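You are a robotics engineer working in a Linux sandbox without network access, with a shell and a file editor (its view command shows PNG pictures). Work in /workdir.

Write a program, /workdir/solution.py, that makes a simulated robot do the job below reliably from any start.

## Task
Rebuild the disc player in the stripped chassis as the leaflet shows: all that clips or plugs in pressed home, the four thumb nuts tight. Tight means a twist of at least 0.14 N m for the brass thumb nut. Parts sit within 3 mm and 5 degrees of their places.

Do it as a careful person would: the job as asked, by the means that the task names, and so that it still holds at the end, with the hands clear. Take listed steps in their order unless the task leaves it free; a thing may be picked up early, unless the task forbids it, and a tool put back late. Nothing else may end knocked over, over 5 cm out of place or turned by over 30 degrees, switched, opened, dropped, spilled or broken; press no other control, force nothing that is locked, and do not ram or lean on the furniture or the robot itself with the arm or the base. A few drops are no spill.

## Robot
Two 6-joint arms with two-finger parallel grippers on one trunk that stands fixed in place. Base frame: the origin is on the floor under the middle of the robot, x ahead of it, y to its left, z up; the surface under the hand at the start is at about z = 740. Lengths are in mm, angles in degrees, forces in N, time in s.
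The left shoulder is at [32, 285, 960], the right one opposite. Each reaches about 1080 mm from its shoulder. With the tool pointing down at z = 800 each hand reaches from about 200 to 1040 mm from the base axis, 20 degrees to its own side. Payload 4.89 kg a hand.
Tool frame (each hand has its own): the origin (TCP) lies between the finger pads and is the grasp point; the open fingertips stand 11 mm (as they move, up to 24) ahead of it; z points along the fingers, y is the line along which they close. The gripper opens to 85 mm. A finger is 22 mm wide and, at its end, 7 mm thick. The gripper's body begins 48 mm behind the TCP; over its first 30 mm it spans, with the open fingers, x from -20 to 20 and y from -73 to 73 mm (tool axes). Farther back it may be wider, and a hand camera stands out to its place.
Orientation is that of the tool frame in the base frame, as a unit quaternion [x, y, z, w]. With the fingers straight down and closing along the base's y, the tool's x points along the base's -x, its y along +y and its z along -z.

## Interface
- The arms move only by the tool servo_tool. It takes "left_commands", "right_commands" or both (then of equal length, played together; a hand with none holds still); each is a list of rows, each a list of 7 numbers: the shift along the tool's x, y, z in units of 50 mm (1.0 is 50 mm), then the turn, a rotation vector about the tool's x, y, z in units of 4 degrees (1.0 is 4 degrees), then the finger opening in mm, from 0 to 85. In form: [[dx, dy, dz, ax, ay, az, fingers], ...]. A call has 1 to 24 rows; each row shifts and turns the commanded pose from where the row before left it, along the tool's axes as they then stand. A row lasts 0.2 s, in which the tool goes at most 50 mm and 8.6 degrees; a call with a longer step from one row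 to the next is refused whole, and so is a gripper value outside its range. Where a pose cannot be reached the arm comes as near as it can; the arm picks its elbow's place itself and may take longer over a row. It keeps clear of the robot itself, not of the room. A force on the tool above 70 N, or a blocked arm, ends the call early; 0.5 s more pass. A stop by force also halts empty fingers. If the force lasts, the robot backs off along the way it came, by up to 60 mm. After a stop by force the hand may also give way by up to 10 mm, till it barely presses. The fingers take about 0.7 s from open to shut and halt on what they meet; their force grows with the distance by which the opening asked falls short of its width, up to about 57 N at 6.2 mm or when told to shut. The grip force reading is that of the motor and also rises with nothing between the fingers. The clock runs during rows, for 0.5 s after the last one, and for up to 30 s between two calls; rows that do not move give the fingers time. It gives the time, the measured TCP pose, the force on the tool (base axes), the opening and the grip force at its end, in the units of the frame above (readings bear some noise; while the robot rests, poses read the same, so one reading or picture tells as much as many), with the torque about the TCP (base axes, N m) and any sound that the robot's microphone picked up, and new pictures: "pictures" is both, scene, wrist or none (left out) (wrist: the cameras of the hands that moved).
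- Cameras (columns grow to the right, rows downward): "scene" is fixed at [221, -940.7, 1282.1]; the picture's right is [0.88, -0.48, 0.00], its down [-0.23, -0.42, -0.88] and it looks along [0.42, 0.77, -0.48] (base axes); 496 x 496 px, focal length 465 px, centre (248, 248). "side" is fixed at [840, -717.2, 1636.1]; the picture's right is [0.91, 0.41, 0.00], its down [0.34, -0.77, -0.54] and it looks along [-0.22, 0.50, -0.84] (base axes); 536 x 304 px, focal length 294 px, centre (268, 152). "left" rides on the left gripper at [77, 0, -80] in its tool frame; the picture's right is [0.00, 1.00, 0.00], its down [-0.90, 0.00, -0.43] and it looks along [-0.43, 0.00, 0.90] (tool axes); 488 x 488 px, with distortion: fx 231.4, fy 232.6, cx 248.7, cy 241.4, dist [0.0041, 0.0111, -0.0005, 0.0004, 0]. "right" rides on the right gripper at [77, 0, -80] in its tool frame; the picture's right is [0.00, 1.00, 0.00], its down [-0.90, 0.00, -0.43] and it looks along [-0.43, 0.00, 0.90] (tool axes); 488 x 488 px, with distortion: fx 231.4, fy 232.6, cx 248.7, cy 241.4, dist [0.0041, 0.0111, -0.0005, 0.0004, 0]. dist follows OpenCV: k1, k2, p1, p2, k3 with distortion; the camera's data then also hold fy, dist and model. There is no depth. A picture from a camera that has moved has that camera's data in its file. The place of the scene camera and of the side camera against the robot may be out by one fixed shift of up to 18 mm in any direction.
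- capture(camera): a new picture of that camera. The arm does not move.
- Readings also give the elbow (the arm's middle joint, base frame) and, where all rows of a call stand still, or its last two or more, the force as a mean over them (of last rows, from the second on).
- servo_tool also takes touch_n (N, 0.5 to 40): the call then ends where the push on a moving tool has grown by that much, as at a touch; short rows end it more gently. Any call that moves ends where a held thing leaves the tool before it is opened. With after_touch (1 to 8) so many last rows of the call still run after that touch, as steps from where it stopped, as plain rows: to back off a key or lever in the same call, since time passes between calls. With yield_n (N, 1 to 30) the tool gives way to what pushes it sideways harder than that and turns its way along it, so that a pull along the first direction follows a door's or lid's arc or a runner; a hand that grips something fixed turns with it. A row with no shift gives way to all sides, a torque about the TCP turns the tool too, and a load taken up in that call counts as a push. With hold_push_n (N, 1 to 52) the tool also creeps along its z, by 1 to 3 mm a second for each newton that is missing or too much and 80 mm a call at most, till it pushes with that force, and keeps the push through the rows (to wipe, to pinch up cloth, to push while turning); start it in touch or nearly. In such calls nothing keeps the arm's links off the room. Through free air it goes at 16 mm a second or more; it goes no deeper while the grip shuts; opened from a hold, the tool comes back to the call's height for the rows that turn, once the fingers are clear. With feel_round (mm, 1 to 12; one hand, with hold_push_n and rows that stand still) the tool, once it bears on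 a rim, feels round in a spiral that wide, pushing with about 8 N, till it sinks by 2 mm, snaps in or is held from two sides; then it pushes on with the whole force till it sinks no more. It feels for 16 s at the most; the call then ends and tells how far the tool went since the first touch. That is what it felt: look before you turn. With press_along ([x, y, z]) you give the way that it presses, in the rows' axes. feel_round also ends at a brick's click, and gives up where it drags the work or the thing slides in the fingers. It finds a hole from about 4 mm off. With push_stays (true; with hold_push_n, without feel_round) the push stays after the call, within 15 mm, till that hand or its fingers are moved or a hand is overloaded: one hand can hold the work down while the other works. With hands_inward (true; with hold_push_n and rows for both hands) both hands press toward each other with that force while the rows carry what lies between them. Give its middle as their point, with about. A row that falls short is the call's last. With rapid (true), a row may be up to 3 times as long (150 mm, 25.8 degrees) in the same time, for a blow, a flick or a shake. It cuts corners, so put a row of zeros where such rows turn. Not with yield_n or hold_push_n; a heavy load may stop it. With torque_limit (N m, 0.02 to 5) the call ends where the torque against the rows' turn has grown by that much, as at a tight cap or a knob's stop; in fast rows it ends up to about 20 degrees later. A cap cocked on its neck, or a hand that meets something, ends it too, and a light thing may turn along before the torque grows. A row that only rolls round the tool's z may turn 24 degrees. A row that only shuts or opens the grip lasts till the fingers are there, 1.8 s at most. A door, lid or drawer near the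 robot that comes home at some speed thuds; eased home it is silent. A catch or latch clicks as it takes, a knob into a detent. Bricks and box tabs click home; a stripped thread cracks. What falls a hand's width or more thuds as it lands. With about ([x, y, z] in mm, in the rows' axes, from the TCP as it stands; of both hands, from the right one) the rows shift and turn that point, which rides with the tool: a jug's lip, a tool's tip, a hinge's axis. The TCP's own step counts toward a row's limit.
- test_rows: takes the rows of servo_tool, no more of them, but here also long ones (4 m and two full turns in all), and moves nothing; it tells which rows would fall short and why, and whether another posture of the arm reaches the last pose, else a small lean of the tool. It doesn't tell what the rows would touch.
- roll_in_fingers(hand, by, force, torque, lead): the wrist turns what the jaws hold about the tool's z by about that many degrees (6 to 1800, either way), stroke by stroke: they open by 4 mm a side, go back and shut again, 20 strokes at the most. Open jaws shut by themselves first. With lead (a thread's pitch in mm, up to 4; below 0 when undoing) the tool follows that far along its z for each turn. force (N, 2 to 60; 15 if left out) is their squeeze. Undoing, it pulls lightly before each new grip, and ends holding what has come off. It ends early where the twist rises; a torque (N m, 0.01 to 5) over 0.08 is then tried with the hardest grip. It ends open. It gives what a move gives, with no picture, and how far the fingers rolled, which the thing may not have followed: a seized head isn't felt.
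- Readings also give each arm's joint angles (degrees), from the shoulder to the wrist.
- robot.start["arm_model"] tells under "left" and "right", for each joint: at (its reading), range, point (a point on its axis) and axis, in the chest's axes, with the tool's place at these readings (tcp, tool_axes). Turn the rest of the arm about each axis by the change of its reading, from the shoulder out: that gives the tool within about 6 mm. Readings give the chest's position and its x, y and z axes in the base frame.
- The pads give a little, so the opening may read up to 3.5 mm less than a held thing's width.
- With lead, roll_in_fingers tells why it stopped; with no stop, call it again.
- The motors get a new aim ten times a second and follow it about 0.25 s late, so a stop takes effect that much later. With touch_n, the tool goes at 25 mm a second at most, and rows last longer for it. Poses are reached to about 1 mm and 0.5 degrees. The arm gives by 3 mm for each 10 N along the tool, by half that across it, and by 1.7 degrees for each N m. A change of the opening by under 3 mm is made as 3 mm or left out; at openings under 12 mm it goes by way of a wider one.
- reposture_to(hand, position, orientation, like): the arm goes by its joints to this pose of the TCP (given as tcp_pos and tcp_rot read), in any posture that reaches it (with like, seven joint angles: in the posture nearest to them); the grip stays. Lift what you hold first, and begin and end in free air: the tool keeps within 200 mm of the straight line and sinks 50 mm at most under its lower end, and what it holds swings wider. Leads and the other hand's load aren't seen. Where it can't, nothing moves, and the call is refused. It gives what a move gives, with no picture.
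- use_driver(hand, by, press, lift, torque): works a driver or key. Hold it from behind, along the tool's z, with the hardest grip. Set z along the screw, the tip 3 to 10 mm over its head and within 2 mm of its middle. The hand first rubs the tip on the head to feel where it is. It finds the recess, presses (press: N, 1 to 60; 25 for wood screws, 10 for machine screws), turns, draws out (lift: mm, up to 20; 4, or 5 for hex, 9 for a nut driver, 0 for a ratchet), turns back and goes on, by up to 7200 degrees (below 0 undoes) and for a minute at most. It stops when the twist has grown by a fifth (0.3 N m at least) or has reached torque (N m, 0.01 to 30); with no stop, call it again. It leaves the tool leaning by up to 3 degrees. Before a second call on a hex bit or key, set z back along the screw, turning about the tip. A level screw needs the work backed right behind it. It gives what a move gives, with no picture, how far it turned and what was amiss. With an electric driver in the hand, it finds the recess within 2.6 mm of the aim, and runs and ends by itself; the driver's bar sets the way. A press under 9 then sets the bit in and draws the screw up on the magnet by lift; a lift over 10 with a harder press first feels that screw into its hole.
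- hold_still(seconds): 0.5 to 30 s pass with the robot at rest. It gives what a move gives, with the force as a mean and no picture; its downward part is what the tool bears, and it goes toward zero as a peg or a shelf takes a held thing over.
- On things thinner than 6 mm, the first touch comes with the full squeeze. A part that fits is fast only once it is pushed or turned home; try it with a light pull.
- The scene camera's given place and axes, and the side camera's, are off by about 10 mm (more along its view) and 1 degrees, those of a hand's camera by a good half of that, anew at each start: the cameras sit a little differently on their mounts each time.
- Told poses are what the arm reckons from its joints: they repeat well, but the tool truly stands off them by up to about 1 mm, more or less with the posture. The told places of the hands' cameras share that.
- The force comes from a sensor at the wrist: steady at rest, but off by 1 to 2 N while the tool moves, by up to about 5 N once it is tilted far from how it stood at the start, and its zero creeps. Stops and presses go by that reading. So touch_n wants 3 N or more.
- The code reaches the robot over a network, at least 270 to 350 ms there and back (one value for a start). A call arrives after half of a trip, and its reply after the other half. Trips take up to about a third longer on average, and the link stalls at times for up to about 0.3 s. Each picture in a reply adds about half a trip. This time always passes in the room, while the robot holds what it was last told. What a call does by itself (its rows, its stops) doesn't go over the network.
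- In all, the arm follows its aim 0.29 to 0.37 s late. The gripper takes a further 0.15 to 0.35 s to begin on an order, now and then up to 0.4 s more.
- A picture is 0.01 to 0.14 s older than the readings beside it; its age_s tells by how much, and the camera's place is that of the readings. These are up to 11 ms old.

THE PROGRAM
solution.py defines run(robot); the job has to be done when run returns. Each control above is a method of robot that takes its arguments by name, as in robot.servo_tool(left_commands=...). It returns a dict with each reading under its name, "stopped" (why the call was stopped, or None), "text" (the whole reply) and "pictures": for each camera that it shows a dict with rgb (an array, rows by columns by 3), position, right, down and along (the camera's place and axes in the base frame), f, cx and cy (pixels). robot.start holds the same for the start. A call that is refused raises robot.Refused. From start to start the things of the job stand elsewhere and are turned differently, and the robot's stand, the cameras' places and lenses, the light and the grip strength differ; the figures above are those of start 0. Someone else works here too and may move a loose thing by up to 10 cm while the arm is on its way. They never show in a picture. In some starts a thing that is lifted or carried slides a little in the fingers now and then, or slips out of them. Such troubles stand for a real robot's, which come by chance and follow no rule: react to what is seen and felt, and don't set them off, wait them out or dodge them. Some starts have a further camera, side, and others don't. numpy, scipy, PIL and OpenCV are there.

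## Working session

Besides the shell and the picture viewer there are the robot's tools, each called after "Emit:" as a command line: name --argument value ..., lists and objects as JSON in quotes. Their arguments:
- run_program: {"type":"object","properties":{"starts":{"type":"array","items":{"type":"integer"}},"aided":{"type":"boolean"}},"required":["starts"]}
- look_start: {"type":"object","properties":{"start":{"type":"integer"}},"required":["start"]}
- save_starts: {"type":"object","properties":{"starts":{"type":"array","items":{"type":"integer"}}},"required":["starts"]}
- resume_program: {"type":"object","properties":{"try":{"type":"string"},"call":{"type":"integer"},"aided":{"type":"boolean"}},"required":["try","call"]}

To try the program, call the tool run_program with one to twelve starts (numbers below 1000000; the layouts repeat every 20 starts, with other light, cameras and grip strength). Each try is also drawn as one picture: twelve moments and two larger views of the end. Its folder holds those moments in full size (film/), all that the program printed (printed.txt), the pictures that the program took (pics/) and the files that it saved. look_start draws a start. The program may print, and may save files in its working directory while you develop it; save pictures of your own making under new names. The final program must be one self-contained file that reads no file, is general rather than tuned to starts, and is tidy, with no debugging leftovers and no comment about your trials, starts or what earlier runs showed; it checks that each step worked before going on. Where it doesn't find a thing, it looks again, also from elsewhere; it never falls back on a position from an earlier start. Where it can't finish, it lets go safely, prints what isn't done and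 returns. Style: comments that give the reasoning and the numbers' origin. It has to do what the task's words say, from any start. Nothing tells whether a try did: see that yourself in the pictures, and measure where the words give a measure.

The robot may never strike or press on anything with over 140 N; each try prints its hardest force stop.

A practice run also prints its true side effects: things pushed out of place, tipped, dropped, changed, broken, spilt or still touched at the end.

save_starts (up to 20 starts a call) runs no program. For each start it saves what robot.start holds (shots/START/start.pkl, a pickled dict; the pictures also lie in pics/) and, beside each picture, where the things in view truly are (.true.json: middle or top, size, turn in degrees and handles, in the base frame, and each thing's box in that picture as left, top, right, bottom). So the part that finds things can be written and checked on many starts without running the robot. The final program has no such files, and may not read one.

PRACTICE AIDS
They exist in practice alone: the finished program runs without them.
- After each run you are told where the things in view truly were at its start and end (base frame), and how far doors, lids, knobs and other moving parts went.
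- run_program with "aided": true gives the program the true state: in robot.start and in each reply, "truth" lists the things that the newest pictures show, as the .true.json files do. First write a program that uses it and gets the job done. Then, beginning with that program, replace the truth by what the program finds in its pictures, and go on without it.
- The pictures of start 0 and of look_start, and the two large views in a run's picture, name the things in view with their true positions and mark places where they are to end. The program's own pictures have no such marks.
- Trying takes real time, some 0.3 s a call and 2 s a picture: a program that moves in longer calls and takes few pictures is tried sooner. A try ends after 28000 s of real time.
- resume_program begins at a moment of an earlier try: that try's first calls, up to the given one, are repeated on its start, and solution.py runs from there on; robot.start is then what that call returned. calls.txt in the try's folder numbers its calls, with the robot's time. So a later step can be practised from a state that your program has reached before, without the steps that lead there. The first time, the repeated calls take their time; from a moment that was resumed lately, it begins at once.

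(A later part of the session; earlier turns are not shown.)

```bash
cd /workdir && ls && wc -l src/*.py && cat src/a_geometry.py src/bb_kinds.py
```

```text
data
dev
pics
runs
shots
solution.py
src
start0
t_tri.py
t_truth.py
view
   258 src/a_geometry.py
   132 src/b_models.py
   173 src/bb_kinds.py
   260 src/c_vision.py
   266 src/d_search.py
   165 src/e_arm.py
   104 src/f_workplace.py
   139 src/g_looking.py
   245 src/h_handling.py
   180 src/i_fitting.py
   142 src/j_job.py
  2064 total
import contextlib
import functools
import itertools
import re
from dataclasses import dataclass, replace

import cv2
import numpy as np
from scipy.spatial.transform import Rotation

# ---------------------------------------------------------------------------------------------
# Poses: 4 x 4 matrices, lengths in mm, angles in degrees
# ---------------------------------------------------------------------------------------------

X, Y, Z = np.eye(3)
LEVEL = np.eye(4)


def first(items):
    return items[0]


def pose(position=(0, 0, 0), rotation=None):
    matrix = np.eye(4)
    matrix[:3, 3] = position
    if rotation is not None:
        matrix[:3, :3] = rotation
    return matrix


def shift(x, y, z):
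    return pose((x, y, z))


def turn(axis, degrees):
    return pose(rotation=cv2.Rodrigues(np.asarray(axis, float) * np.radians(degrees))[0])


def inverse(matrix):
    return pose(-matrix[:3, :3].T @ matrix[:3, 3], matrix[:3, :3].T)


def apply(matrix, points):
    return np.asarray(points, float) @ matrix[:3, :3].T + matrix[:3, 3]


def twist(step):
    """The pose of a small step: three shifts, then a rotation vector in degrees."""
    return pose(step[:3], cv2.Rodrigues(np.radians(np.asarray(step[3:], float)))[0])


def step_of(matrix):
    """The reverse of twist()."""
    return np.r_[matrix[:3, 3], Rotation.from_matrix(matrix[:3, :3]).as_rotvec(degrees=True)]


def adjoint(frame):
    """Turns a small step along a frame's axes into the same step along its parent's."""
    rotation = frame[:3, :3]
    lever = np.radians(np.cross(frame[:3, 3], rotation.T).T)
    return np.block([[rotation, lever], [np.zeros((3, 3)), rotation]])


def moved(matrix, offset):
    """The pose shifted along the base axes."""
    return pose(offset) @ matrix


def apart(a, b):
    """Distance and angle between two poses."""
    step = step_of(inverse(a) @ b)
    return np.linalg.norm(step[:3]), np.linalg.norm(step[3:])


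def unit(vectors):
    return vectors / np.maximum(np.linalg.norm(vectors, axis=-1, keepdims=True), 1e-9)


def swing(start, end):
    """The least rotation that takes one direction to another."""
    axis = np.cross(start, end)
    if np.linalg.norm(axis) < 1e-9 and start @ end < 0:
        axis = np.cross(start, X if abs(start[0]) < 0.9 else Y)
        return turn(unit(axis), 180)
    return turn(unit(axis), np.degrees(np.arctan2(np.linalg.norm(axis), start @ end)))


def angle(a, b):
    """Between two unit vectors."""
    return np.degrees(np.arccos(np.clip(a @ b, -1, 1)))


def wrap(degrees):
    return (degrees + 180) % 360 - 180


# ---------------------------------------------------------------------------------------------
# Solids: unions of boxes and cylinders, for seeing and for keeping clear
# ---------------------------------------------------------------------------------------------

def box(material, x, y, z):
    return [(material, -1, *np.sort([x, y, z]).T)]


def rod(material, centre, diameter, span, axis=2):
    """A cylinder along an axis; centre holds its other two coordinates."""
    low = np.insert(np.array(centre, float) - diameter / 2, axis, min(span))
    high = np.insert(np.array(centre, float) + diameter / 2, axis, max(span))
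    return [(material, axis, low, high)]


def spot(material, centre, diameter, z):
    """A hole or a printed disc in a face that looks up: only its outline matters."""
    return rod(material, centre, diameter, (z - 0.5, z + 0.1 / diameter))


def mirrored(pieces, axis=1):
    flip = np.where(np.arange(3) == axis, -1, 1)
    return pieces + [(material, along, np.minimum(low * flip, high * flip),
                      np.maximum(low * flip, high * flip))
                     for material, along, low, high in pieces]


def across(width):
    return -width / 2, width / 2


class Solid:
    def __init__(self, pieces):
        self.pieces = pieces
        self.material = np.array([piece[0] for piece in pieces])
        self.axis, self.low, self.high = (np.array([piece[k] for piece in pieces])
                                          for k in (1, 2, 3))
        self.middle, self.half = (self.low + self.high) / 2, (self.high - self.low) / 2
        self.round = (self.axis[:, None] >= 0) & (self.axis[:, None] != np.arange(3))
        self.radius = (self.half * self.round).max(1)
        self.centre = (self.low.min(0) + self.high.max(0)) / 2
        self.size = self.high.max(0) - self.low.min(0)
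        self.extent = np.linalg.norm(self.size) / 2
        self.cache = {}

    def cast(self, origin, rays):
        """Where rays first meet the solid: distance (inf for a miss), piece, and face (the
        axis of its normal, or 3 for a round side)."""
        rays = np.where(np.abs(rays) < 1e-9, 1e-9, rays)
        offset = np.atleast_2d(origin)[:, None] - self.middle
        mid, width = -offset / rays[:, None], self.half / np.abs(rays[:, None])
        a = np.maximum((rays * rays) @ self.round.T, 1e-12)
        b = (rays[:, None] * offset * self.round).sum(2)
        root = b * b - a * ((offset * offset * self.round).sum(2) - self.radius ** 2)
        chord = np.sqrt(np.maximum(root, 0))
        is_box = self.axis < 0
        enter = np.dstack([mid - width, np.where(is_box, -np.inf, (-b - chord) / a)])
        leave = np.minimum((mid + width).min(2), np.where(is_box, np.inf, (chord - b) / a))
        first = enter.max(2)
        first = np.where((first < leave) & (first > 0), first, np.inf)
        piece, each = first.argmin(1), np.arange(len(rays))
        return first[each, piece], piece, enter[each, piece].argmax(1)

    def distance(self, points, pieces=slice(None)):
        """Signed distance of points from the solid, or from some of its pieces."""
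        offset, curved = np.abs(points[:, None] - self.middle[pieces]), self.round[pieces]
        radial = np.sqrt((offset * offset * curved).sum(2)) - self.radius[pieces]
        out = np.dstack([np.where(curved, -1e3, offset - self.half[pieces]),
                         np.where(self.axis[pieces] < 0, -1e3, radial)])
        return (np.linalg.norm(np.maximum(out, 0), axis=2) + np.minimum(out.max(2), 0)).min(1)

    def least_distance(self, points, limit):
        """The least of these distances, if under limit; what lies far apart is sifted out first."""
        reach = max(limit, 0)
        points = points[(np.abs(points - self.centre) < self.size / 2 + reach).all(1)]
        if len(points):
            near = ((self.low < points.max(0) + reach) & (self.high > points.min(0) - reach)).all(1)
            if near.any():
                return min(limit, self.distance(points, near).min())
        return limit

    def creases(self, spacing):
        """Points along every box edge and cylinder rim, with their tangents."""
        if spacing not in self.cache:
            points, tangents = [], []
            for middle, half, along, radius in zip(self.middle, self.half, self.axis, self.radius):
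                for k in range(3) if along < 0 else [along]:
                    w, u, v = np.roll(np.eye(3), -k, axis=0)
                    if along < 0:
                        line = spread(half[k], spacing)[:, None] * w
                        for a, b in itertools.product((-1, 1), repeat=2):
                            points.append(middle + half * (a * u + b * v) + line)
                            tangents.append(np.tile(w, (len(line), 1)))
                    else:
                        count = max(8, int(2 * np.pi * radius / spacing))
                        phase = np.linspace(0, 2 * np.pi, count, endpoint=False)[:, None]
                        for end in (-1, 1):
                            points.append(middle + end * half * w
                                          + radius * (np.cos(phase) * u + np.sin(phase) * v))
                            tangents.append(np.cos(phase) * v - np.sin(phase) * u)
            self.cache[spacing] = np.vstack(points), np.vstack(tangents)
        return self.cache[spacing]

    def bottom(self, place):
        """The height of the lowest point, with the solid at this pose."""
        return apply(place, self.creases(1)[0])[:, 2].min()

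    def outline(self, eye, spacing):
        """Points on the edges that show from an eye, with their tangents: creases, and the two
        lines along which each cylinder's side turns away."""
        points, tangents = ([each] for each in self.creases(spacing))
        for i in np.flatnonzero(self.axis >= 0):
            w = np.eye(3)[self.axis[i]]
            toward = (eye - self.middle[i]) * self.round[i]
            sine = self.radius[i] / max(np.linalg.norm(toward), 1e-9)
            line = spread(self.half[i] @ w, spacing)[:, None] * w
            for side in (-1, 1) if sine < 1 else ():
                out = unit(toward) * sine + side * np.cross(w, unit(toward)) * np.sqrt(1 - sine ** 2)
                points.append(self.middle[i] + self.radius[i] * out + line)
                tangents.append(np.tile(w, (len(line), 1)))
        points, tangents = np.vstack(points), np.vstack(tangents)
        # Two rays pass the edge by a hair: it shows if one of them ends there, and if they
        # end on different faces, depths or materials.
        depth, aside = np.linalg.norm(points - eye, axis=1), np.cross(unit(points - eye), tangents)
        (d1, piece1, face1), (d2, piece2, face2) = (
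            self.cast(eye, unit(points + side * 0.004 * unit(aside) - eye)) for side in (-1, 1))
        d1, d2 = np.minimum(d1, 1e4), np.minimum(d2, 1e4)
        keep = (np.abs(np.minimum(d1, d2) - depth) < 0.5) & (np.linalg.norm(aside, axis=1) > 0.25)
        keep &= (np.abs(d1 - d2) > 0.7) | (face1 != face2) | (self.material[piece1] != self.material[piece2])
        return points[keep], tangents[keep]


def spread(half, spacing):
    """Even steps from -half to half, short of the ends; none on a line under 2 mm."""
    count = max(1, round(2 * half / spacing)) if half >= 1 else 0
    return half * (2 * (np.arange(count) + 0.5) / max(count, 1) - 1)


def first_hit(things, origin, rays):
    """Distance along each unit ray to the nearest of the things, given as (solid, pose)."""
    nearest = np.full(len(rays), np.inf)
    for solid, place in things:
        back = inverse(place)
        start, local = apply(back, origin), rays @ back[:3, :3].T
        near = np.linalg.norm(np.cross(solid.centre - start, local), axis=1) < solid.extent
        if near.any():
            nearest[near] = np.minimum(nearest[near], solid.cast(start, local[near])[0])
    return nearest


def clearance(a, b, limit):
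    """The gap between two things given as (solid, pose), exact up to limit.

    The nearest points of two such solids lie on a crease of one of them."""
    gap = limit
    if (np.linalg.norm(apply(a[1], a[0].centre) - apply(b[1], b[0].centre))
            > a[0].extent + b[0].extent + limit):
        return gap
    for (one, here), (other, there) in ((a, b), (b, a)):
        if one.extent < 400:  # the furniture's long creases would only cost time
            gap = other.least_distance(apply(inverse(there) @ here, one.creases(3)[0]), gap)
    return gap
# ---------------------------------------------------------------------------------------------
# The kinds of part: how each may lie, how it is held and how it goes in
# ---------------------------------------------------------------------------------------------

@dataclass(eq=False)
class Grip:
    tool: np.ndarray  # the tool's pose in the part's frame
    width: float
    cost: float
    seats: bool  # whether the part may be put in with it, or only be turned over
    short: float  # how far over its goal the part is let go, since the fingers cannot follow
    spare: float  # how much less deep it still holds


def grips(tip, closings, width, along=-Z, cost=0, seats=True, short=0, aside=(), spare=3):
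    """Grips with the fingertips at this point and the fingers along this direction, that close
    along one of these lines; the camera may be on either side. Where room is short, the
    fingers may also stand aside by one of these distances."""
    along, found = unit(np.array(along, float)), []
    for closing, offset in itertools.product(closings, (0, *aside)):
        centre = tip - along * fingertip(width) + offset * np.cross(closing, along)
        found += [Grip(pose(centre, np.c_[np.cross(line, along), line, along]), width, cost + abs(offset) / 8, seats, short, spare)
                  for line in (closing, -closing)]
    return found


@dataclass(eq=False)
class Kind:
    name: str
    solid: Solid
    side: int  # where it is looked for first: 1 left of the chassis, -1 right of it, 0 behind
    rests: list  # how it may lie: (rotation, the turn about z after which it looks the same)
    grips: list
    entry: float  # how far over its seat it first meets its pegs, studs or guides
    catch: float = 0  # how far over its seat its clips or its thread hold it up; 0: it has none
    top: tuple = ()  # where the shut fingers press it, and the lines along which they may close
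    twins: list = ()  # turns about its middle after which it fits its seat as before
    spin: object = None  # the axis of a round part
    leans: tuple = ()  # by how much it may lean across the mat's edge
    bases: tuple = (-8, 0)  # it lies on the bench or on the mat

    def alike(self, place):
        """This pose and its twins."""
        middle = pose(self.solid.centre)
        return [place] + [place @ middle @ twin @ inverse(middle) for twin in self.twins]

    def nearest(self, place, other):
        """Of all the poses that look like place, the one that is turned most nearly like other."""
        poses = self.alike(place)
        if self.spin is not None:
            poses = [pose(each[:3, 3], swing(other[:3, :3] @ self.spin, each[:3, :3] @ self.spin)[:3, :3]
                          @ other[:3, :3]) for each in poses]
        return min(poses, key=lambda each: apart(each, other)[1])

    def spun(self, place, step, ahead=X):
        """This pose, its twins and, for a round part, their turns about its axis. The first turn
        has its x downward or, if the axis stands nearly upright, ahead."""
        if self.spin is None:
            return self.alike(place)
        poses = []
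        for each in self.alike(place):
            toward = each[:3, :3].T @ (ahead if abs(each[2, :3] @ self.spin) > 0.97 else -Z)
            phase = np.degrees(np.arctan2(toward @ np.cross(self.spin, X), toward @ X))
            poses += [each @ turn(self.spin, phase + k) for k in np.arange(0, 360, step)]
        return poses

    def tumbled(self, place):
        """A round part at the same spot with its axis in all directions, 45 degrees apart."""
        axes = [unit(np.array(axis, float)) for axis in itertools.product((1, 0, -1), repeat=3) if any(axis)]
        return [pose(apply(place, self.solid.centre)) @ swing(Z, axis) @ pose(-self.solid.centre)
                for axis in axes[:13 if self.twins else 26]]

    def mistakes(self, place):
        """This pose and the one most easily taken for it from afar: end for end."""
        if self.twins:
            return [place]
        middle = pose(apply(place, self.solid.centre))
        return [place, middle @ turn(X if abs(place[2, 2]) > 0.7 and self.spin is Z else Z, 180) @ inverse(middle) @ place]

    def settled(self, place, mat):
        """The pose laid flat on the nearest surface, or None if it is too far from that."""
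        ups = [place[:3, :3] @ rest[2, :3] for rest, _ in self.rests]
        if self.spin is not None:
            axis = place[:3, :3] @ self.spin
            ups = [np.sign(axis[2]) * axis] * (self.spin is Z) + [unit(Z - axis * axis[2])]
        up = max(ups, key=lambda each: each[2])
        middle = pose(apply(place, self.solid.centre))
        flat = middle @ swing(up, Z) @ inverse(middle) @ place
        drop = min(np.add(self.bases + DECKS, mat - self.solid.bottom(flat)), key=abs)
        return moved(flat, drop * Z) if angle(up, Z) < 10 and abs(drop) < 3 else None

    def apart(self, a, b):
        middle = pose(self.solid.centre)
        return apart(self.nearest(a, b) @ middle, b @ middle)


ALL_ROUND = [turn(Z, degrees)[:3, 0] for degrees in range(0, 180, 15)]
HALF_TURN = turn(Z, 180)
UPRIGHT, ON_A_SIDE = [(LEVEL, 360)], [(turn(X, 90), 360), (turn(X, -90), 360)]
# A part that lies on its side is taken with the fingers at 45 degrees, a corner of each pad
# 1 mm over the ground: when the part stands up, they lean as far the other way.
KINDS = {kind.name: kind for kind in [  # large ones first: once found, they cannot pass for small ones
    Kind("front panel", PANEL, 0, UPRIGHT, grips((0, 0, 30), [X], 10),
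         entry=44, bases=(0,)),
    Kind("drive", DRIVE, 1, UPRIGHT, grips((0, 0, 15.5), ALL_ROUND, 28.3), entry=17),
    Kind("decoder board", DECODER, -1, UPRIGHT, grips((0, 0, 12), ALL_ROUND, 20),
         entry=6.5, catch=1.5, top=((0, 0, 27.6), ALL_ROUND)),
    Kind("mains board", MAINS, 1, UPRIGHT, grips((3.9, 0, 11), [Y], 26.2) + grips((3.9, 0, 11), [X], 27.4),
         entry=6.5, catch=1.5, top=((3.9, 0, 27.3), ALL_ROUND)),
    Kind("display", DISPLAY, -1, UPRIGHT + [(turn(Y, 90), 360), (turn(Y, -90), 360)],
         grips((-3.9, 0, 23), [X], 9.4) + grips((-9.6, 0, 14.4), [Y], 71.6, (1, 0, -1), short=10)
         + grips((-1.8, 0, 22.2), [Z], 20.3, X, seats=False, aside=(-20, 20)),
         entry=20.4, top=((0, 0, 36), [Y]), leans=(10,)),
    Kind("clamp bridge", BRIDGE, -1, [(LEVEL, 180)],
         grips((0, 0, 5), [X], 31.8) + grips((0, 0, 9), ALL_ROUND, 31.8, cost=0.7)
         + grips((5.5, 0, 8.8), [Y], 31.8, (0.3, 0, -1), seats=False),
         entry=7.5, catch=2.5, top=((0, 0, 14), ALL_ROUND), twins=[HALF_TURN], leans=(8, 18, 30)),
    Kind("cooler", COOLER, -1, [(LEVEL, 180), (turn(Y, 90), 360)],
         grips((0, 0, 9), [Y], 30) + grips((0, 0, 9), [X], 28, cost=0.5)
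         + grips((0, 0, 11), [Y], 30, (0.36, 0, -1), seats=False) + grips((0, 0, 11), [X], 28, (0, 0.36, -1), seats=False),
         entry=6.7, catch=1.5, top=((0, 0, 21), [X, Y]), twins=[HALF_TURN], leans=(18,)),
    Kind("switch", SWITCH, 1, UPRIGHT + ON_A_SIDE + [(turn(Y, -90), 360)], 
         grips((-17.5, 0, 9), [Y], 23.6) + grips((-17.5, 0, 16), [Y], 23.6, cost=0.5)
         + grips((-17, 0, 13), [Y], 23.6, (0.36, 0, -1), seats=False)
         + sum((grips((0, 0, 16), [Y], 37.8, (way * 0.36, 0, -1), seats=False)
                + grips((0, way * 23.5, 15), [X], 10.5, (0, -way * 0.36, -1), seats=False, cost=1)
                + grips((0, way * 26.5, 17), [X], 10.5, (0, way * 0.36, -1), seats=False, cost=1) for way in (-1, 1)), []),
         entry=30.2, leans=(20,)),
    Kind("tuner", TUNER, -1, UPRIGHT + ON_A_SIDE,
         grips((-3, 0, 23.5), [Y], 11.6)  # held by its ends it would pivot on the socket's rim
         + sum((grips((4.5, way * 3, 10.2), [X], 51, (0, -way, -1), seats=False)
                + grips((4.5, way * 3, 18), [X], 51, way * Y, seats=False) for way in (-1, 1)), []),
         entry=6.6, catch=4, top=((0, 0, 26.6), [X, Y]), leans=(15,), bases=(-8, 0, 1.4)),
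    Kind("thumb nut", NUT, -1, [(LEVEL, 0), (turn(X, 180), 0), (turn(X, 90), 360)],
         grips((0, 0, 4.6), [Y], 19.2, short=3.8)  # any lower, the fingers would meet the drive's bar
         + grips((0, 0, 8.5), [Y], 19.2, seats=False) + grips((5, 0, 5), [Y], 19.2, seats=False)
         + grips((0.8, 0, 5.5), [Y], 19.2, (1, 0, -1), seats=False, short=3)
         + grips((0.8, 0, 10), [Y], 19.2, (1, 0, 1), seats=False, short=5.5)
         + grips((3, 0, 6.4), [Z], 12.8, X, seats=False, aside=(-6, 6)),
         entry=10, catch=5.3, spin=Z, leans=(30,)),
    Kind("damper", DAMPER, 1, [(LEVEL, 0), (turn(X, 90), 180)],
         grips((0, 0, 3), [Y], 16, aside=(5, 8)) + grips((1, 0, 4.5), [Y], 16, (0.36, 0, -1), cost=0.5)
         + grips((6, 0, 5.5), [Y], 16, (0.27, 0, -1), seats=False) + grips((4, 0, 6), [Y], 16, X, seats=False, aside=(6,))
         + grips((-0.8, 0, 4), [Y], 16, (1, 0, -1), seats=False, short=4.5)
         + grips((3, 0, 12.5), [Y], 16, (1, 0, 0.36), seats=False) + grips((3, 0, 15), [Y], 16, (1, 0, 0.36), seats=False, cost=1)
         + grips((5, 0, 6), [Z], 12, X, seats=False, aside=(-6, 6))
         + grips((-1, 0, 6), [Z], 12, X, seats=False, cost=1, aside=(-6, 6)),
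         entry=29, twins=[turn(X, 180)], spin=Z, leans=(30,)),
    Kind("fuse", FUSE, 1, [(LEVEL, 180)],
         # Held by the upper half of its ends, it can dip into its clips before the pads land on them.
         grips((0, 0, 0), [Y], 32, short=3.6, aside=(5, 8), spare=0.7)
         + grips((10, 0, -1.5), [Y], 32, seats=False, cost=2, spare=0.7)
         + grips((0, 0, -2), [X], 5.8, seats=False, aside=(8, 16, 19, 22), spare=0.7)
         + grips((0, 19, -1), [X], 5.8, (0, 0.2, -1), seats=False, cost=2.5, spare=0),
         entry=7, catch=3, top=((0, 0, 2.8), [Y]), twins=[HALF_TURN], spin=Y, leans=(15,), bases=(-8, 0, 8)),
]}


@dataclass
class Step:
    name: str
    carrier: str  # what the part sits on
    seat: tuple  # where, in the carrier's frame


# The leaflet's steps in their order.
STEPS = ([Step("decoder board", "chassis", (12, -128, 22.9)), Step("mains board", "chassis", (8, 138, 22.9)),
          Step("switch", "chassis", (98.8, 138.1, 29.2)), Step("fuse", "mains board", (-40, 0, 10.6)),
          Step("tuner", "decoder board", (6.35, -31, 9.3)), Step("cooler", "decoder board", (-38, 2, 4.8))]
         + [Step("damper", "chassis", (*stud, FLOOR)) for stud in STUDS] + [Step("drive", "chassis", (8, 8, 27))]
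         + [Step("thumb nut", "chassis", (*stud, 34)) for stud in STUDS]
         + [Step("clamp bridge", "drive", (0, 0, 23.5)), Step("display", "chassis", (-70, -116, FLOOR)),
            Step("front panel", "chassis", (-91, 0, FLOOR))])
```

```bash
cd /workdir && cat src/i_fitting.py
```

```text
# ---------------------------------------------------------------------------------------------
# Putting parts in
# ---------------------------------------------------------------------------------------------

TIGHT = 0.2  # N m: the task's 0.14 and a margin for the wrist sensor's noise
PITCH = 0.8  # the studs are M5


class Fitting(Handling):
    def carrier(self, step):
        return next((part for part in self.room.parts if part.kind.name == step.carrier), None)

    def seat(self, step):
        carrier = self.carrier(step)
        return (carrier.place if carrier else self.room.chassis) @ pose(step.seat)

    def see_seat(self, step, view, others):
        """Corrects the poses of the chassis and of the part's carrier by a view from over the seat."""
        room, carrier = self.room, self.carrier(step)
        things = [each for each in others if each[0] not in (GROUND, CHASSIS)]
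        for shifts, turns, reach in (((1, 1, 0.3), 0.2, 8), ((5, 5, 0.3), 1, 24)):
            place, worth = fit(CHASSIS, room.chassis, [view], leeway(LEVEL, shifts, (0.02, 0.02, turns)), things, reach)
            if worth > 0.3:
                break
        else:
            raise Trouble("the chassis is not where it was")
        room.move_chassis(place)
        if carrier:
            carrier.place, _ = fit(carrier.kind.solid, carrier.place, [view], leeway(LEVEL, (0.5, 0.5, 0.3), (0.02, 0.02, 0.15)),
                                   [each for each in others[1:] if each[0] is not carrier.kind.solid], 6)

    def line_up(self, step, plan):
        """Brings a held part just over its seat or holder. Returns the tool's pose with the part in it."""
        arm, kind, goal = plan.arm, plan.part.kind, plan.goal
        view = self.bring_over(plan, goal.place, kind.entry + 14)
        if goal.kind == "seat":
            turned = inverse(self.seat(step)) @ goal.place
            self.see_seat(step, view, self.room.things(but=[plan.part]) + [(kind.solid, view.tool @ plan.hold)])
            goal.place = self.seat(step) @ turned
        seated = kind.nearest(goal.place, arm.tool @ plan.hold) @ inverse(plan.hold)
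        over = moved(seated, Z * (kind.entry + 2.5))
        arm.move([over], stride=5, touch_n=6)
        arm.settle(over, (0.4, 0.4, 1.5))
        return seated

    def find_wall(self, arm, seat, hold):
        """The panel has 0.6 mm to spare at either end, and pivots in the fingers if one lands on a
        side wall. So one end is dipped between the walls (44 mm high, their ribs 30) and slid
        along until it meets its own; then the other end follows. Returns the seat as felt."""
        end = shift(0, PANEL.size[1] / 2, 0)
        tipped, along = seat @ shift(0, 0, 37) @ end @ turn(X, -2.5) @ inverse(end) @ inverse(hold), seat[:3, 1]
        arm.move([moved(tipped, 11 * Z - 5 * along), moved(tipped, -5 * along)], stride=3, touch_n=5)
        if arm.move([moved(tipped, 6 * along)], stride=0.7, touch_n=4):
            raise Trouble("the side wall was not felt")
        seat = moved(seat, along * (along @ (arm.tool - tipped)[:3, 3]))
        arm.move([seat @ shift(0, 0.2, 37) @ inverse(hold)], stride=2)
        arm.settle(seat @ shift(0, -0.6, 36) @ inverse(hold), (0.4, 0.4, 2))
        return seat @ shift(0, -0.6, 0)

    def sink(self, arm, seated, rest, end):
        """Lowers a held part toward end over its seat. Where it sticks it gets a light push, and
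        then feels round for the way in. Tells whether it got down to about rest over its seat."""
        mark, idle = np.inf, 0
        for action in itertools.islice(itertools.cycle("lpf"), 15):
            if action == "l":
                arm.lower(arm.tool[2, 3] - seated[2, 3] - end)
            elif action == "p":
                arm.push(10)
            else:
                arm.push(10, feel_round=3)
            height = arm.tool[2, 3] - seated[2, 3]
            mark, idle = (height, 0) if height < mark - 2 else (mark, idle + 1)
            if height < rest + 2 or idle > 5:
                break
        return height < rest + 2

    def insert(self, step, plan):
        """Takes the held part down to its clips, its thread or its seat. Returns the tool's pose
        with the part right home."""
        arm, short = plan.arm, plan.grip.short
        rest = max(short, plan.part.kind.catch * (plan.goal.kind == "seat"))
        for _ in range(3):
            seated = self.line_up(step, plan)
            if plan.part.kind.solid is PANEL:
                seated = self.find_wall(arm, seated @ plan.hold, plan.hold) @ inverse(plan.hold)
            if self.sink(arm, seated, rest, short - 2 if short else -4):
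                # Feeling round may have dragged the loose chassis along.
                drag = (arm.tool - seated)[:3, 3] * (1, 1, 0)
                if plan.goal.kind == "seat" and np.linalg.norm(drag) > 2.5:
                    self.room.move_chassis(moved(self.room.chassis, drag))
                    return moved(seated, drag)
                return seated
            arm.move([moved(arm.aim, Z * (seated[2, 3] + plan.part.kind.entry + 14 - arm.tool[2, 3]))], stride=8)
        raise Trouble("it does not go in")

    def press(self, arm, forces, lowest):
        """Raises the push step by step until a clip snaps: the jolt that follows is about twice
        the push. Gives up where the tool sinks below lowest, as when the fingers slide."""
        snaps = arm.snaps
        for force in forces:
            # Under load the arm bends sideways, by 1 mm for each 7 N: the push is kept straight.
            arm.push(force, aside=arm.force * (1, 1, 0) / 7)
            if arm.snaps > snaps or arm.tool[2, 3] < lowest or arm.reply["stopped"]:
                break

    def press_top(self, arm, part, forces):
        """Presses on a part with the tips of the shut fingers, then draws back to look."""
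        things = self.room.things(but=[part])
        tools = [part.place @ grip.tool for grip in grips(*part.kind.top, 0)]
        tool = min(tools, key=lambda each: self.strain(arm, each) + apart(each, arm.aim)[1] / 90 - gap(each, 0, things, 2))
        over = moved(tool, Z * (part.kind.catch + 7))
        self.travel(arm, moved(over, 12 * Z), 0)
        arm.move([over], stride=5, touch_n=5)
        arm.settle(over, (0.8, 0.8, 2))
        if not arm.lower(part.kind.catch + 10):
            raise Lost("it is not felt at its seat")
        self.press(arm, forces, tool[2, 3] - 2)
        arm.move([moved(arm.aim, (10 + 0.45 * arm.force[2]) * Z)])  # the arm first unbends
        arm.move([moved(arm.aim, 20 * Z)], 50, rest=1, look=True)

    def see_seated(self, step, plan, up):
        """How far over its seat the newest view shows a part, which may be as much as up."""
        part, solid, view = plan.part, plan.part.kind.solid, plan.arm.view()
        with contextlib.suppress(Trouble):
            turned = inverse(self.seat(step)) @ part.place
            self.see_seat(step, view, self.room.things())
            part.place = self.seat(step) @ turned
        freedom = leeway(upright_at(solid, part.place), (0.5, 0.5, 1.5), [min(2, 60 / solid.extent)] * 3)
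        others = self.room.things(but=[part])[1:]
        place, worth = max((fit(solid, moved(part.place, height * Z), [view], freedom, others, 8)
                            for height in np.arange(0, up + 1, 3.0)), key=lambda each: each[1])
        if worth < 0.18:  # a black part against the dark notch still gets 0.25
            raise Lost("it does not show at its seat")
        return (apply(place, solid.centre) - apply(part.place, solid.centre))[2]

    def screw_on(self, plan, seated):
        """Runs a nut down its stud, some six turns. It is tight when a further try at the full
        twist hardly turns it."""
        arm = plan.arm
        arm.roll(450, TIGHT, PITCH)
        plan.hold = None
        for _ in range(7):
            # Once the thread has taken, the fingers stay at one height and let the nut sink between
            # them. They creep as they roll, so they are set back each time.
            level = pose(seated[:3, 3] + plan.grip.short * Z, (swing(arm.tool[:3, 2], -Z) @ arm.tool)[:3, :3])
            if arm.opening < plan.grip.width:
                arm.move([], plan.grip.width + 9, rest=2)
            arm.move([level], stride=2, touch_n=5)
            arm.settle(level, (0.8, 0.8, 0.7))
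            tight, degrees = arm.roll(900, TIGHT, PITCH / 100)  # only with a lead does it tell why it stopped
            if tight and degrees < 15:
                break
        arm.move([back(arm.aim, 30)], stride=10, look=True)
        return tight

    def put_in(self, step, plan):
        """Seats the held part, and presses or screws it home. What clips in is home when it has
        been heard to snap; the rest when it shows at the height of its seat."""
        arm, part, kind, short, snaps = plan.arm, plan.part, plan.part.kind, plan.grip.short, plan.arm.snaps
        seated = self.insert(step, plan)
        part.place = seated @ plan.hold
        if kind.solid is NUT:
            tight = self.screw_on(plan, seated)
            part.home = self.see_seated(step, plan, kind.catch) < 2.5 and tight
            if not part.home:
                raise Stuck("it did not come tight on its seat")
            return
        if not short and arm.snaps == snaps:
            # Over about 40 N the fingers slide; what merely drops in gets one light push.
            self.press(arm, range(10, 35, 6) if kind.catch else [10], seated[2, 3] - 1.5)
        self.let_go(plan)
        for presses_left in range(5 if kind.top else 0, -1, -1):
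            height = 0 if arm.snaps > snaps else self.see_seated(step, plan, max(kind.catch, short))
            part.home = arm.snaps > snaps if kind.catch else height < 2.5
            if part.home:
                return
            if presses_left:
                self.press_top(arm, part, range(8 if short else 28, 53, 4) if kind.catch else [10, 20])
        part.place = moved(part.place, height * Z)
        raise Trouble("it did not go home")
```

```bash
cd /workdir && cat src/j_job.py; cat dev/x_job.py
```

```text
# ---------------------------------------------------------------------------------------------
# The job
# ---------------------------------------------------------------------------------------------

class Job(Fitting):
    plan_in_hand = None

    def choose(self, step, shunned):
        """The best next move for a step: a part of its kind to the seat, or else to a place
        from which it can get there. Shallower grips are the last resort."""
        kind = KINDS[step.name]
        loose = [part for part in self.room.parts if part.kind is kind and not part.home and part.place is not None]
        seats = [Goal(place, 0, "seat") for place in kind.spun(self.seat(step), 30)
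                 if kind.solid is not FUSE or place[2, 2] > 0.99]
        plans = [self.plan(part, seats, shunned) for part in loose]
        for shallower in (0, 0.7, 1.5, 3):
            if not any(plans):
                plans = [self.way_round(part, seats, shunned, shallower) for part in loose]
        return min(filter(None, plans), key=lambda plan: plan.cost, default=None)

    def way_round(self, part, seats, *conditions):
        """The best move to a resting place, if possible to one that is one move from the seat."""
        goals, lying, plans = self.resting_places(part), part.place, []
        while len(plans) < 8 and (plan := self.plan(part, goals, *conditions)):
            part.place = plan.goal.place
            onward = self.plan(part, seats)
            part.place = lying
            if onward:
                return plan
            plans.append(plan)
            goals.remove(plan.goal)
        return plans[0] if plans else None

    def move_part(self, step, plan):
        self.take(plan)
        if plan.goal.kind == "mat":
            self.put_down(plan, plan.goal.place, plan.grip.short)
        elif plan.goal.kind == "holder":
            plan.part.place = self.insert(step, plan) @ plan.hold
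            self.let_go(plan)
        else:
            self.put_in(step, plan)

    def put_back(self, plan):
        """Sets a held part down where it was taken, or else on a free piece of the mat."""
        solid = plan.part.kind.solid
        spot = self.room.free_spot(plan.arm.sign, but=[plan.part])
        elsewhere = moved(plan.start, spot - (*apply(plan.start, solid.centre)[:2], solid.bottom(plan.start)))
        for place in (plan.start, elsewhere):
            try:
                return self.put_down(plan, place, 0)
            except Lost:
                raise
            except Trouble:
                self.draw_back(plan.arm)
        raise Stuck("it cannot be set down")

    def recover(self, plan, lost):
        """Frees the hand after a failed move, and finds out where the part and the chassis are now."""
        arm, part, carried = plan.arm, plan.part, plan.hold is not None
        if carried and arm.opening > 1.5:
            with contextlib.suppress(Lost):
                self.draw_back(arm)
                self.put_back(plan)
            lost = plan.hold is not None
        spot = apply(part.place if plan.hold is None else arm.tool @ plan.hold, part.kind.solid.centre)
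        plan.hold = None
        self.draw_back(arm)
        with contextlib.suppress(Trouble):
            if lost:
                part.place = None
                self.look_round([part], spot)
            elif carried:
                self.see_chassis(arm)

    def draw_back(self, arm):
        """Takes the hand out of any tight place, by the way it came."""
        if arm is self.active and arm.tool[2, 3] < self.room.frame[2, 3] + 110:
            arm.move([back(arm.aim, 30)], stride=5, touch_n=20)

    def make_way(self, step, heights):
        """When no move is in sight: drags a part out of its corner, or else looks for the parts anew."""
        wanted = [part for part in self.room.parts if part.kind.name == step.name and not part.home]
        for part in wanted:
            if part.place is not None and (how := self.way_to_drag(part)):
                self.drag(part, *how)
                spot, part.place = apply(part.place, part.kind.solid.centre), None
                return self.look_round([part], spot)
        if not heights:
            raise Stuck("it was not found, or cannot be taken as it lies")
        for part in wanted:
            part.place = None
        self.look_again(wanted, heights.pop(0))

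    def carry_out(self, step):
        """Tries a step until it is done. Turning a part over may take three moves by itself."""
        shunned, heights = [], [170, 260]
        for _ in range(14):
            plan = self.plan_in_hand = self.choose(step, shunned)
            try:
                if plan is None:
                    self.make_way(step, heights)
                elif self.close_look(plan):
                    self.move_part(step, plan)
            except Trouble as trouble:
                print(f"{step.name}: {trouble}")
                if plan:
                    shunned.append(plan.start @ plan.grip.tool)
                    self.recover(plan, isinstance(trouble, Lost))
            if plan and plan.part.home:
                return
        raise Stuck("it failed too often")

    def work(self):
        self.survey()
        self.look_again(self.room.parts, 170)
        for step in STEPS:
            self.carry_out(step)

    def leave(self):
        """Sets down whatever is still held, and takes the hands away."""
        plan, arm = self.plan_in_hand, self.active
        if plan and plan.hold is not None:
            with contextlib.suppress(Trouble):
                arm.lower(max(arm.tool[2, 3] - BENCH, 1), 4)
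            self.let_go(plan)
        if arm:
            try:
                self.park(arm)
            except Trouble:
                arm.move([moved(arm.aim, 100 * Z)], stride=5, touch_n=15)


def run(robot):
    job = Job(robot)
    try:
        job.work()
    except (Trouble, Stuck, robot.Refused) as reason:
        print(f"Gave up: {reason}.")
    job.leave()
    left = [part.kind.name for part in job.room.parts if not part.home]
    print("Not done: " + ", ".join(left) if left else "The player is rebuilt.")
# the whole job with logging; RESUME = (checkpoint path, first step) to go on from a checkpoint
exec(open('/workdir/dev/harness.py').read())
import builtins
def print(*a,file=None,**k):
    builtins.print(*a,file=LOG,flush=True)
TN={'front panel':'black front panel','drive':'black disc drive','decoder board':'green decoder board','mains board':'brown mains board','display':'blue display board','clamp bridge':'grey clamp bridge','cooler':'finned cooler','switch':'mains switch block','tuner':'tuner module','thumb nut':'brass thumb nut','damper':'blue rubber damper','fuse':'white ceramic fuse'}
def true_at(job,part):
    c=apply(part.place,part.kind.solid.centre);ts=[t for t in job.robot.last if t['name']==TN[part.kind.name] and 'centre' in t]
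    if not ts: return ''
    t=min(ts,key=lambda t:np.linalg.norm(np.array(t['centre'])-c));return 'truth-belief '+r1(np.array(t['centre'])-c)
def wrap_after(cls,name,after):
    f=getattr(cls,name)
    def g(self,*a,**k):
        r=f(self,*a,**k);after(self,r,*a,**k);return r
    setattr(cls,name,g)
def where(job,part): return r1(apply(inverse(job.room.frame)@part.place,part.kind.solid.centre))+' z'+r1((inverse(job.room.frame)@part.place)[:3,2])
wrap_after(Job,'choose',lambda j,p,s,*a:log('PLAN',s.name,p and f'{p.cost:.1f} {p.arm.side} open {p.opening} grip {gname(p)} -> {p.goal.kind} from {where(j,p.part)}'))
wrap_after(Job,'close_look',lambda j,r,p:log('   seen',r,where(j,p.part),true_at(j,p.part)))
def rel(arm,tool,t=''): log('     off seat',t,r1(arm.tool[:3,3]-tool[:3,3]),r1(step_of(arm.tool@inverse(tool))[3:]))
wrap_after(Job,'line_up',lambda j,r,s,p:rel(p.arm,r,'hover'))
wrap_after(Job,'sink',lambda j,r,arm,seated,*a:rel(arm,seated,f'sunk {r}'))
wrap_after(Job,'see_seated',lambda j,r,step,plan,*a:log(f'   seated {r:.1f}',true_at(j,plan.part)))
wrap_after(Job,'survey',lambda j,r:(log('frame',r1(j.room.frame[:3,3])),parts(j)))
wrap_after(Job,'look_round',lambda j,r,ps,spot:log('   look_round',[p.place is not None and where(j,p) for p in ps if not p.home]))
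wrap_after(Job,'look_again',lambda j,r,ps,h:log('   look_again',[(p.kind.name,p.place is not None) for p in ps if p.place is None]))
_co=Job.carry_out
def co(self,step):
    k=next(i for i,s in enumerate(STEPS) if s is step);save(self,f'step {k} {step.name}');SHOW[0]=1;_co(self,step)
Job.carry_out=co
def find_resume(robot):
    t=robot.start['t']
    if t<1: return None
    for f in sorted(_g.glob('/workdir/runs/*/log.txt'),reverse=True):
        d=os.path.dirname(f)
        if not os.path.exists(d+'/calls.txt'): continue
        T={int(l.split()[0]):float(l.split()[1]) for l in open(d+'/calls.txt') if l[:1].isdigit()}
        for m in re.finditer(r'CHECKPOINT (\d+) step (\d+)',open(f).read()):
            if abs(T.get(int(m[1]),-9)-t)<0.16 and os.path.exists(f'{d}/ck{m[1]}.pkl'):
                st=pickle.load(open(f'{d}/ck{m[1]}.pkl','rb'))
                if np.linalg.norm(st['arms'][1]['aim'][:3,3]-robot.start['left_tcp_pos'])+np.linalg.norm(st['arms'][-1]['aim'][:3,3]-robot.start['right_tcp_pos'])<8:
                    return f'{d}/ck{m[1]}.pkl',int(m[2]),int(m[2])+int(open('/workdir/dev/resume.txt').read())
    raise SystemExit('no checkpoint')
def run(robot):
    RESUME=find_resume(robot);log('RESUME',RESUME)
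    if RESUME: job=load(Job,robot,RESUME[0])
    else: px=Proxy(robot);job=px.job=Job(px)
    try:
        if RESUME:
            for step in STEPS[RESUME[1]:RESUME[2]]: job.carry_out(step)
        else: job.work()
    except Exception: log('GAVE UP',traceback.format_exc())
    save(job,'end');job.leave()
    left=[p.kind.name for p in job.room.parts if not p.home];log('RESULT',left);builtins.print('left',len(left),left[:1])
wrap_after(Job,'way_to_drag',lambda j,r,p:log('   DRAG',r and (r[0].side,r1(apply(inverse(j.room.frame),r[1][:3,3])),r1(r[1][:3,1]),r1(r[2]))))
wrap_after(Job,'find_wall',lambda j,r,arm,seat,hold:log('   wall felt',r1(r[:3,3]-seat[:3,3]),'F',r1(arm.force)))
```

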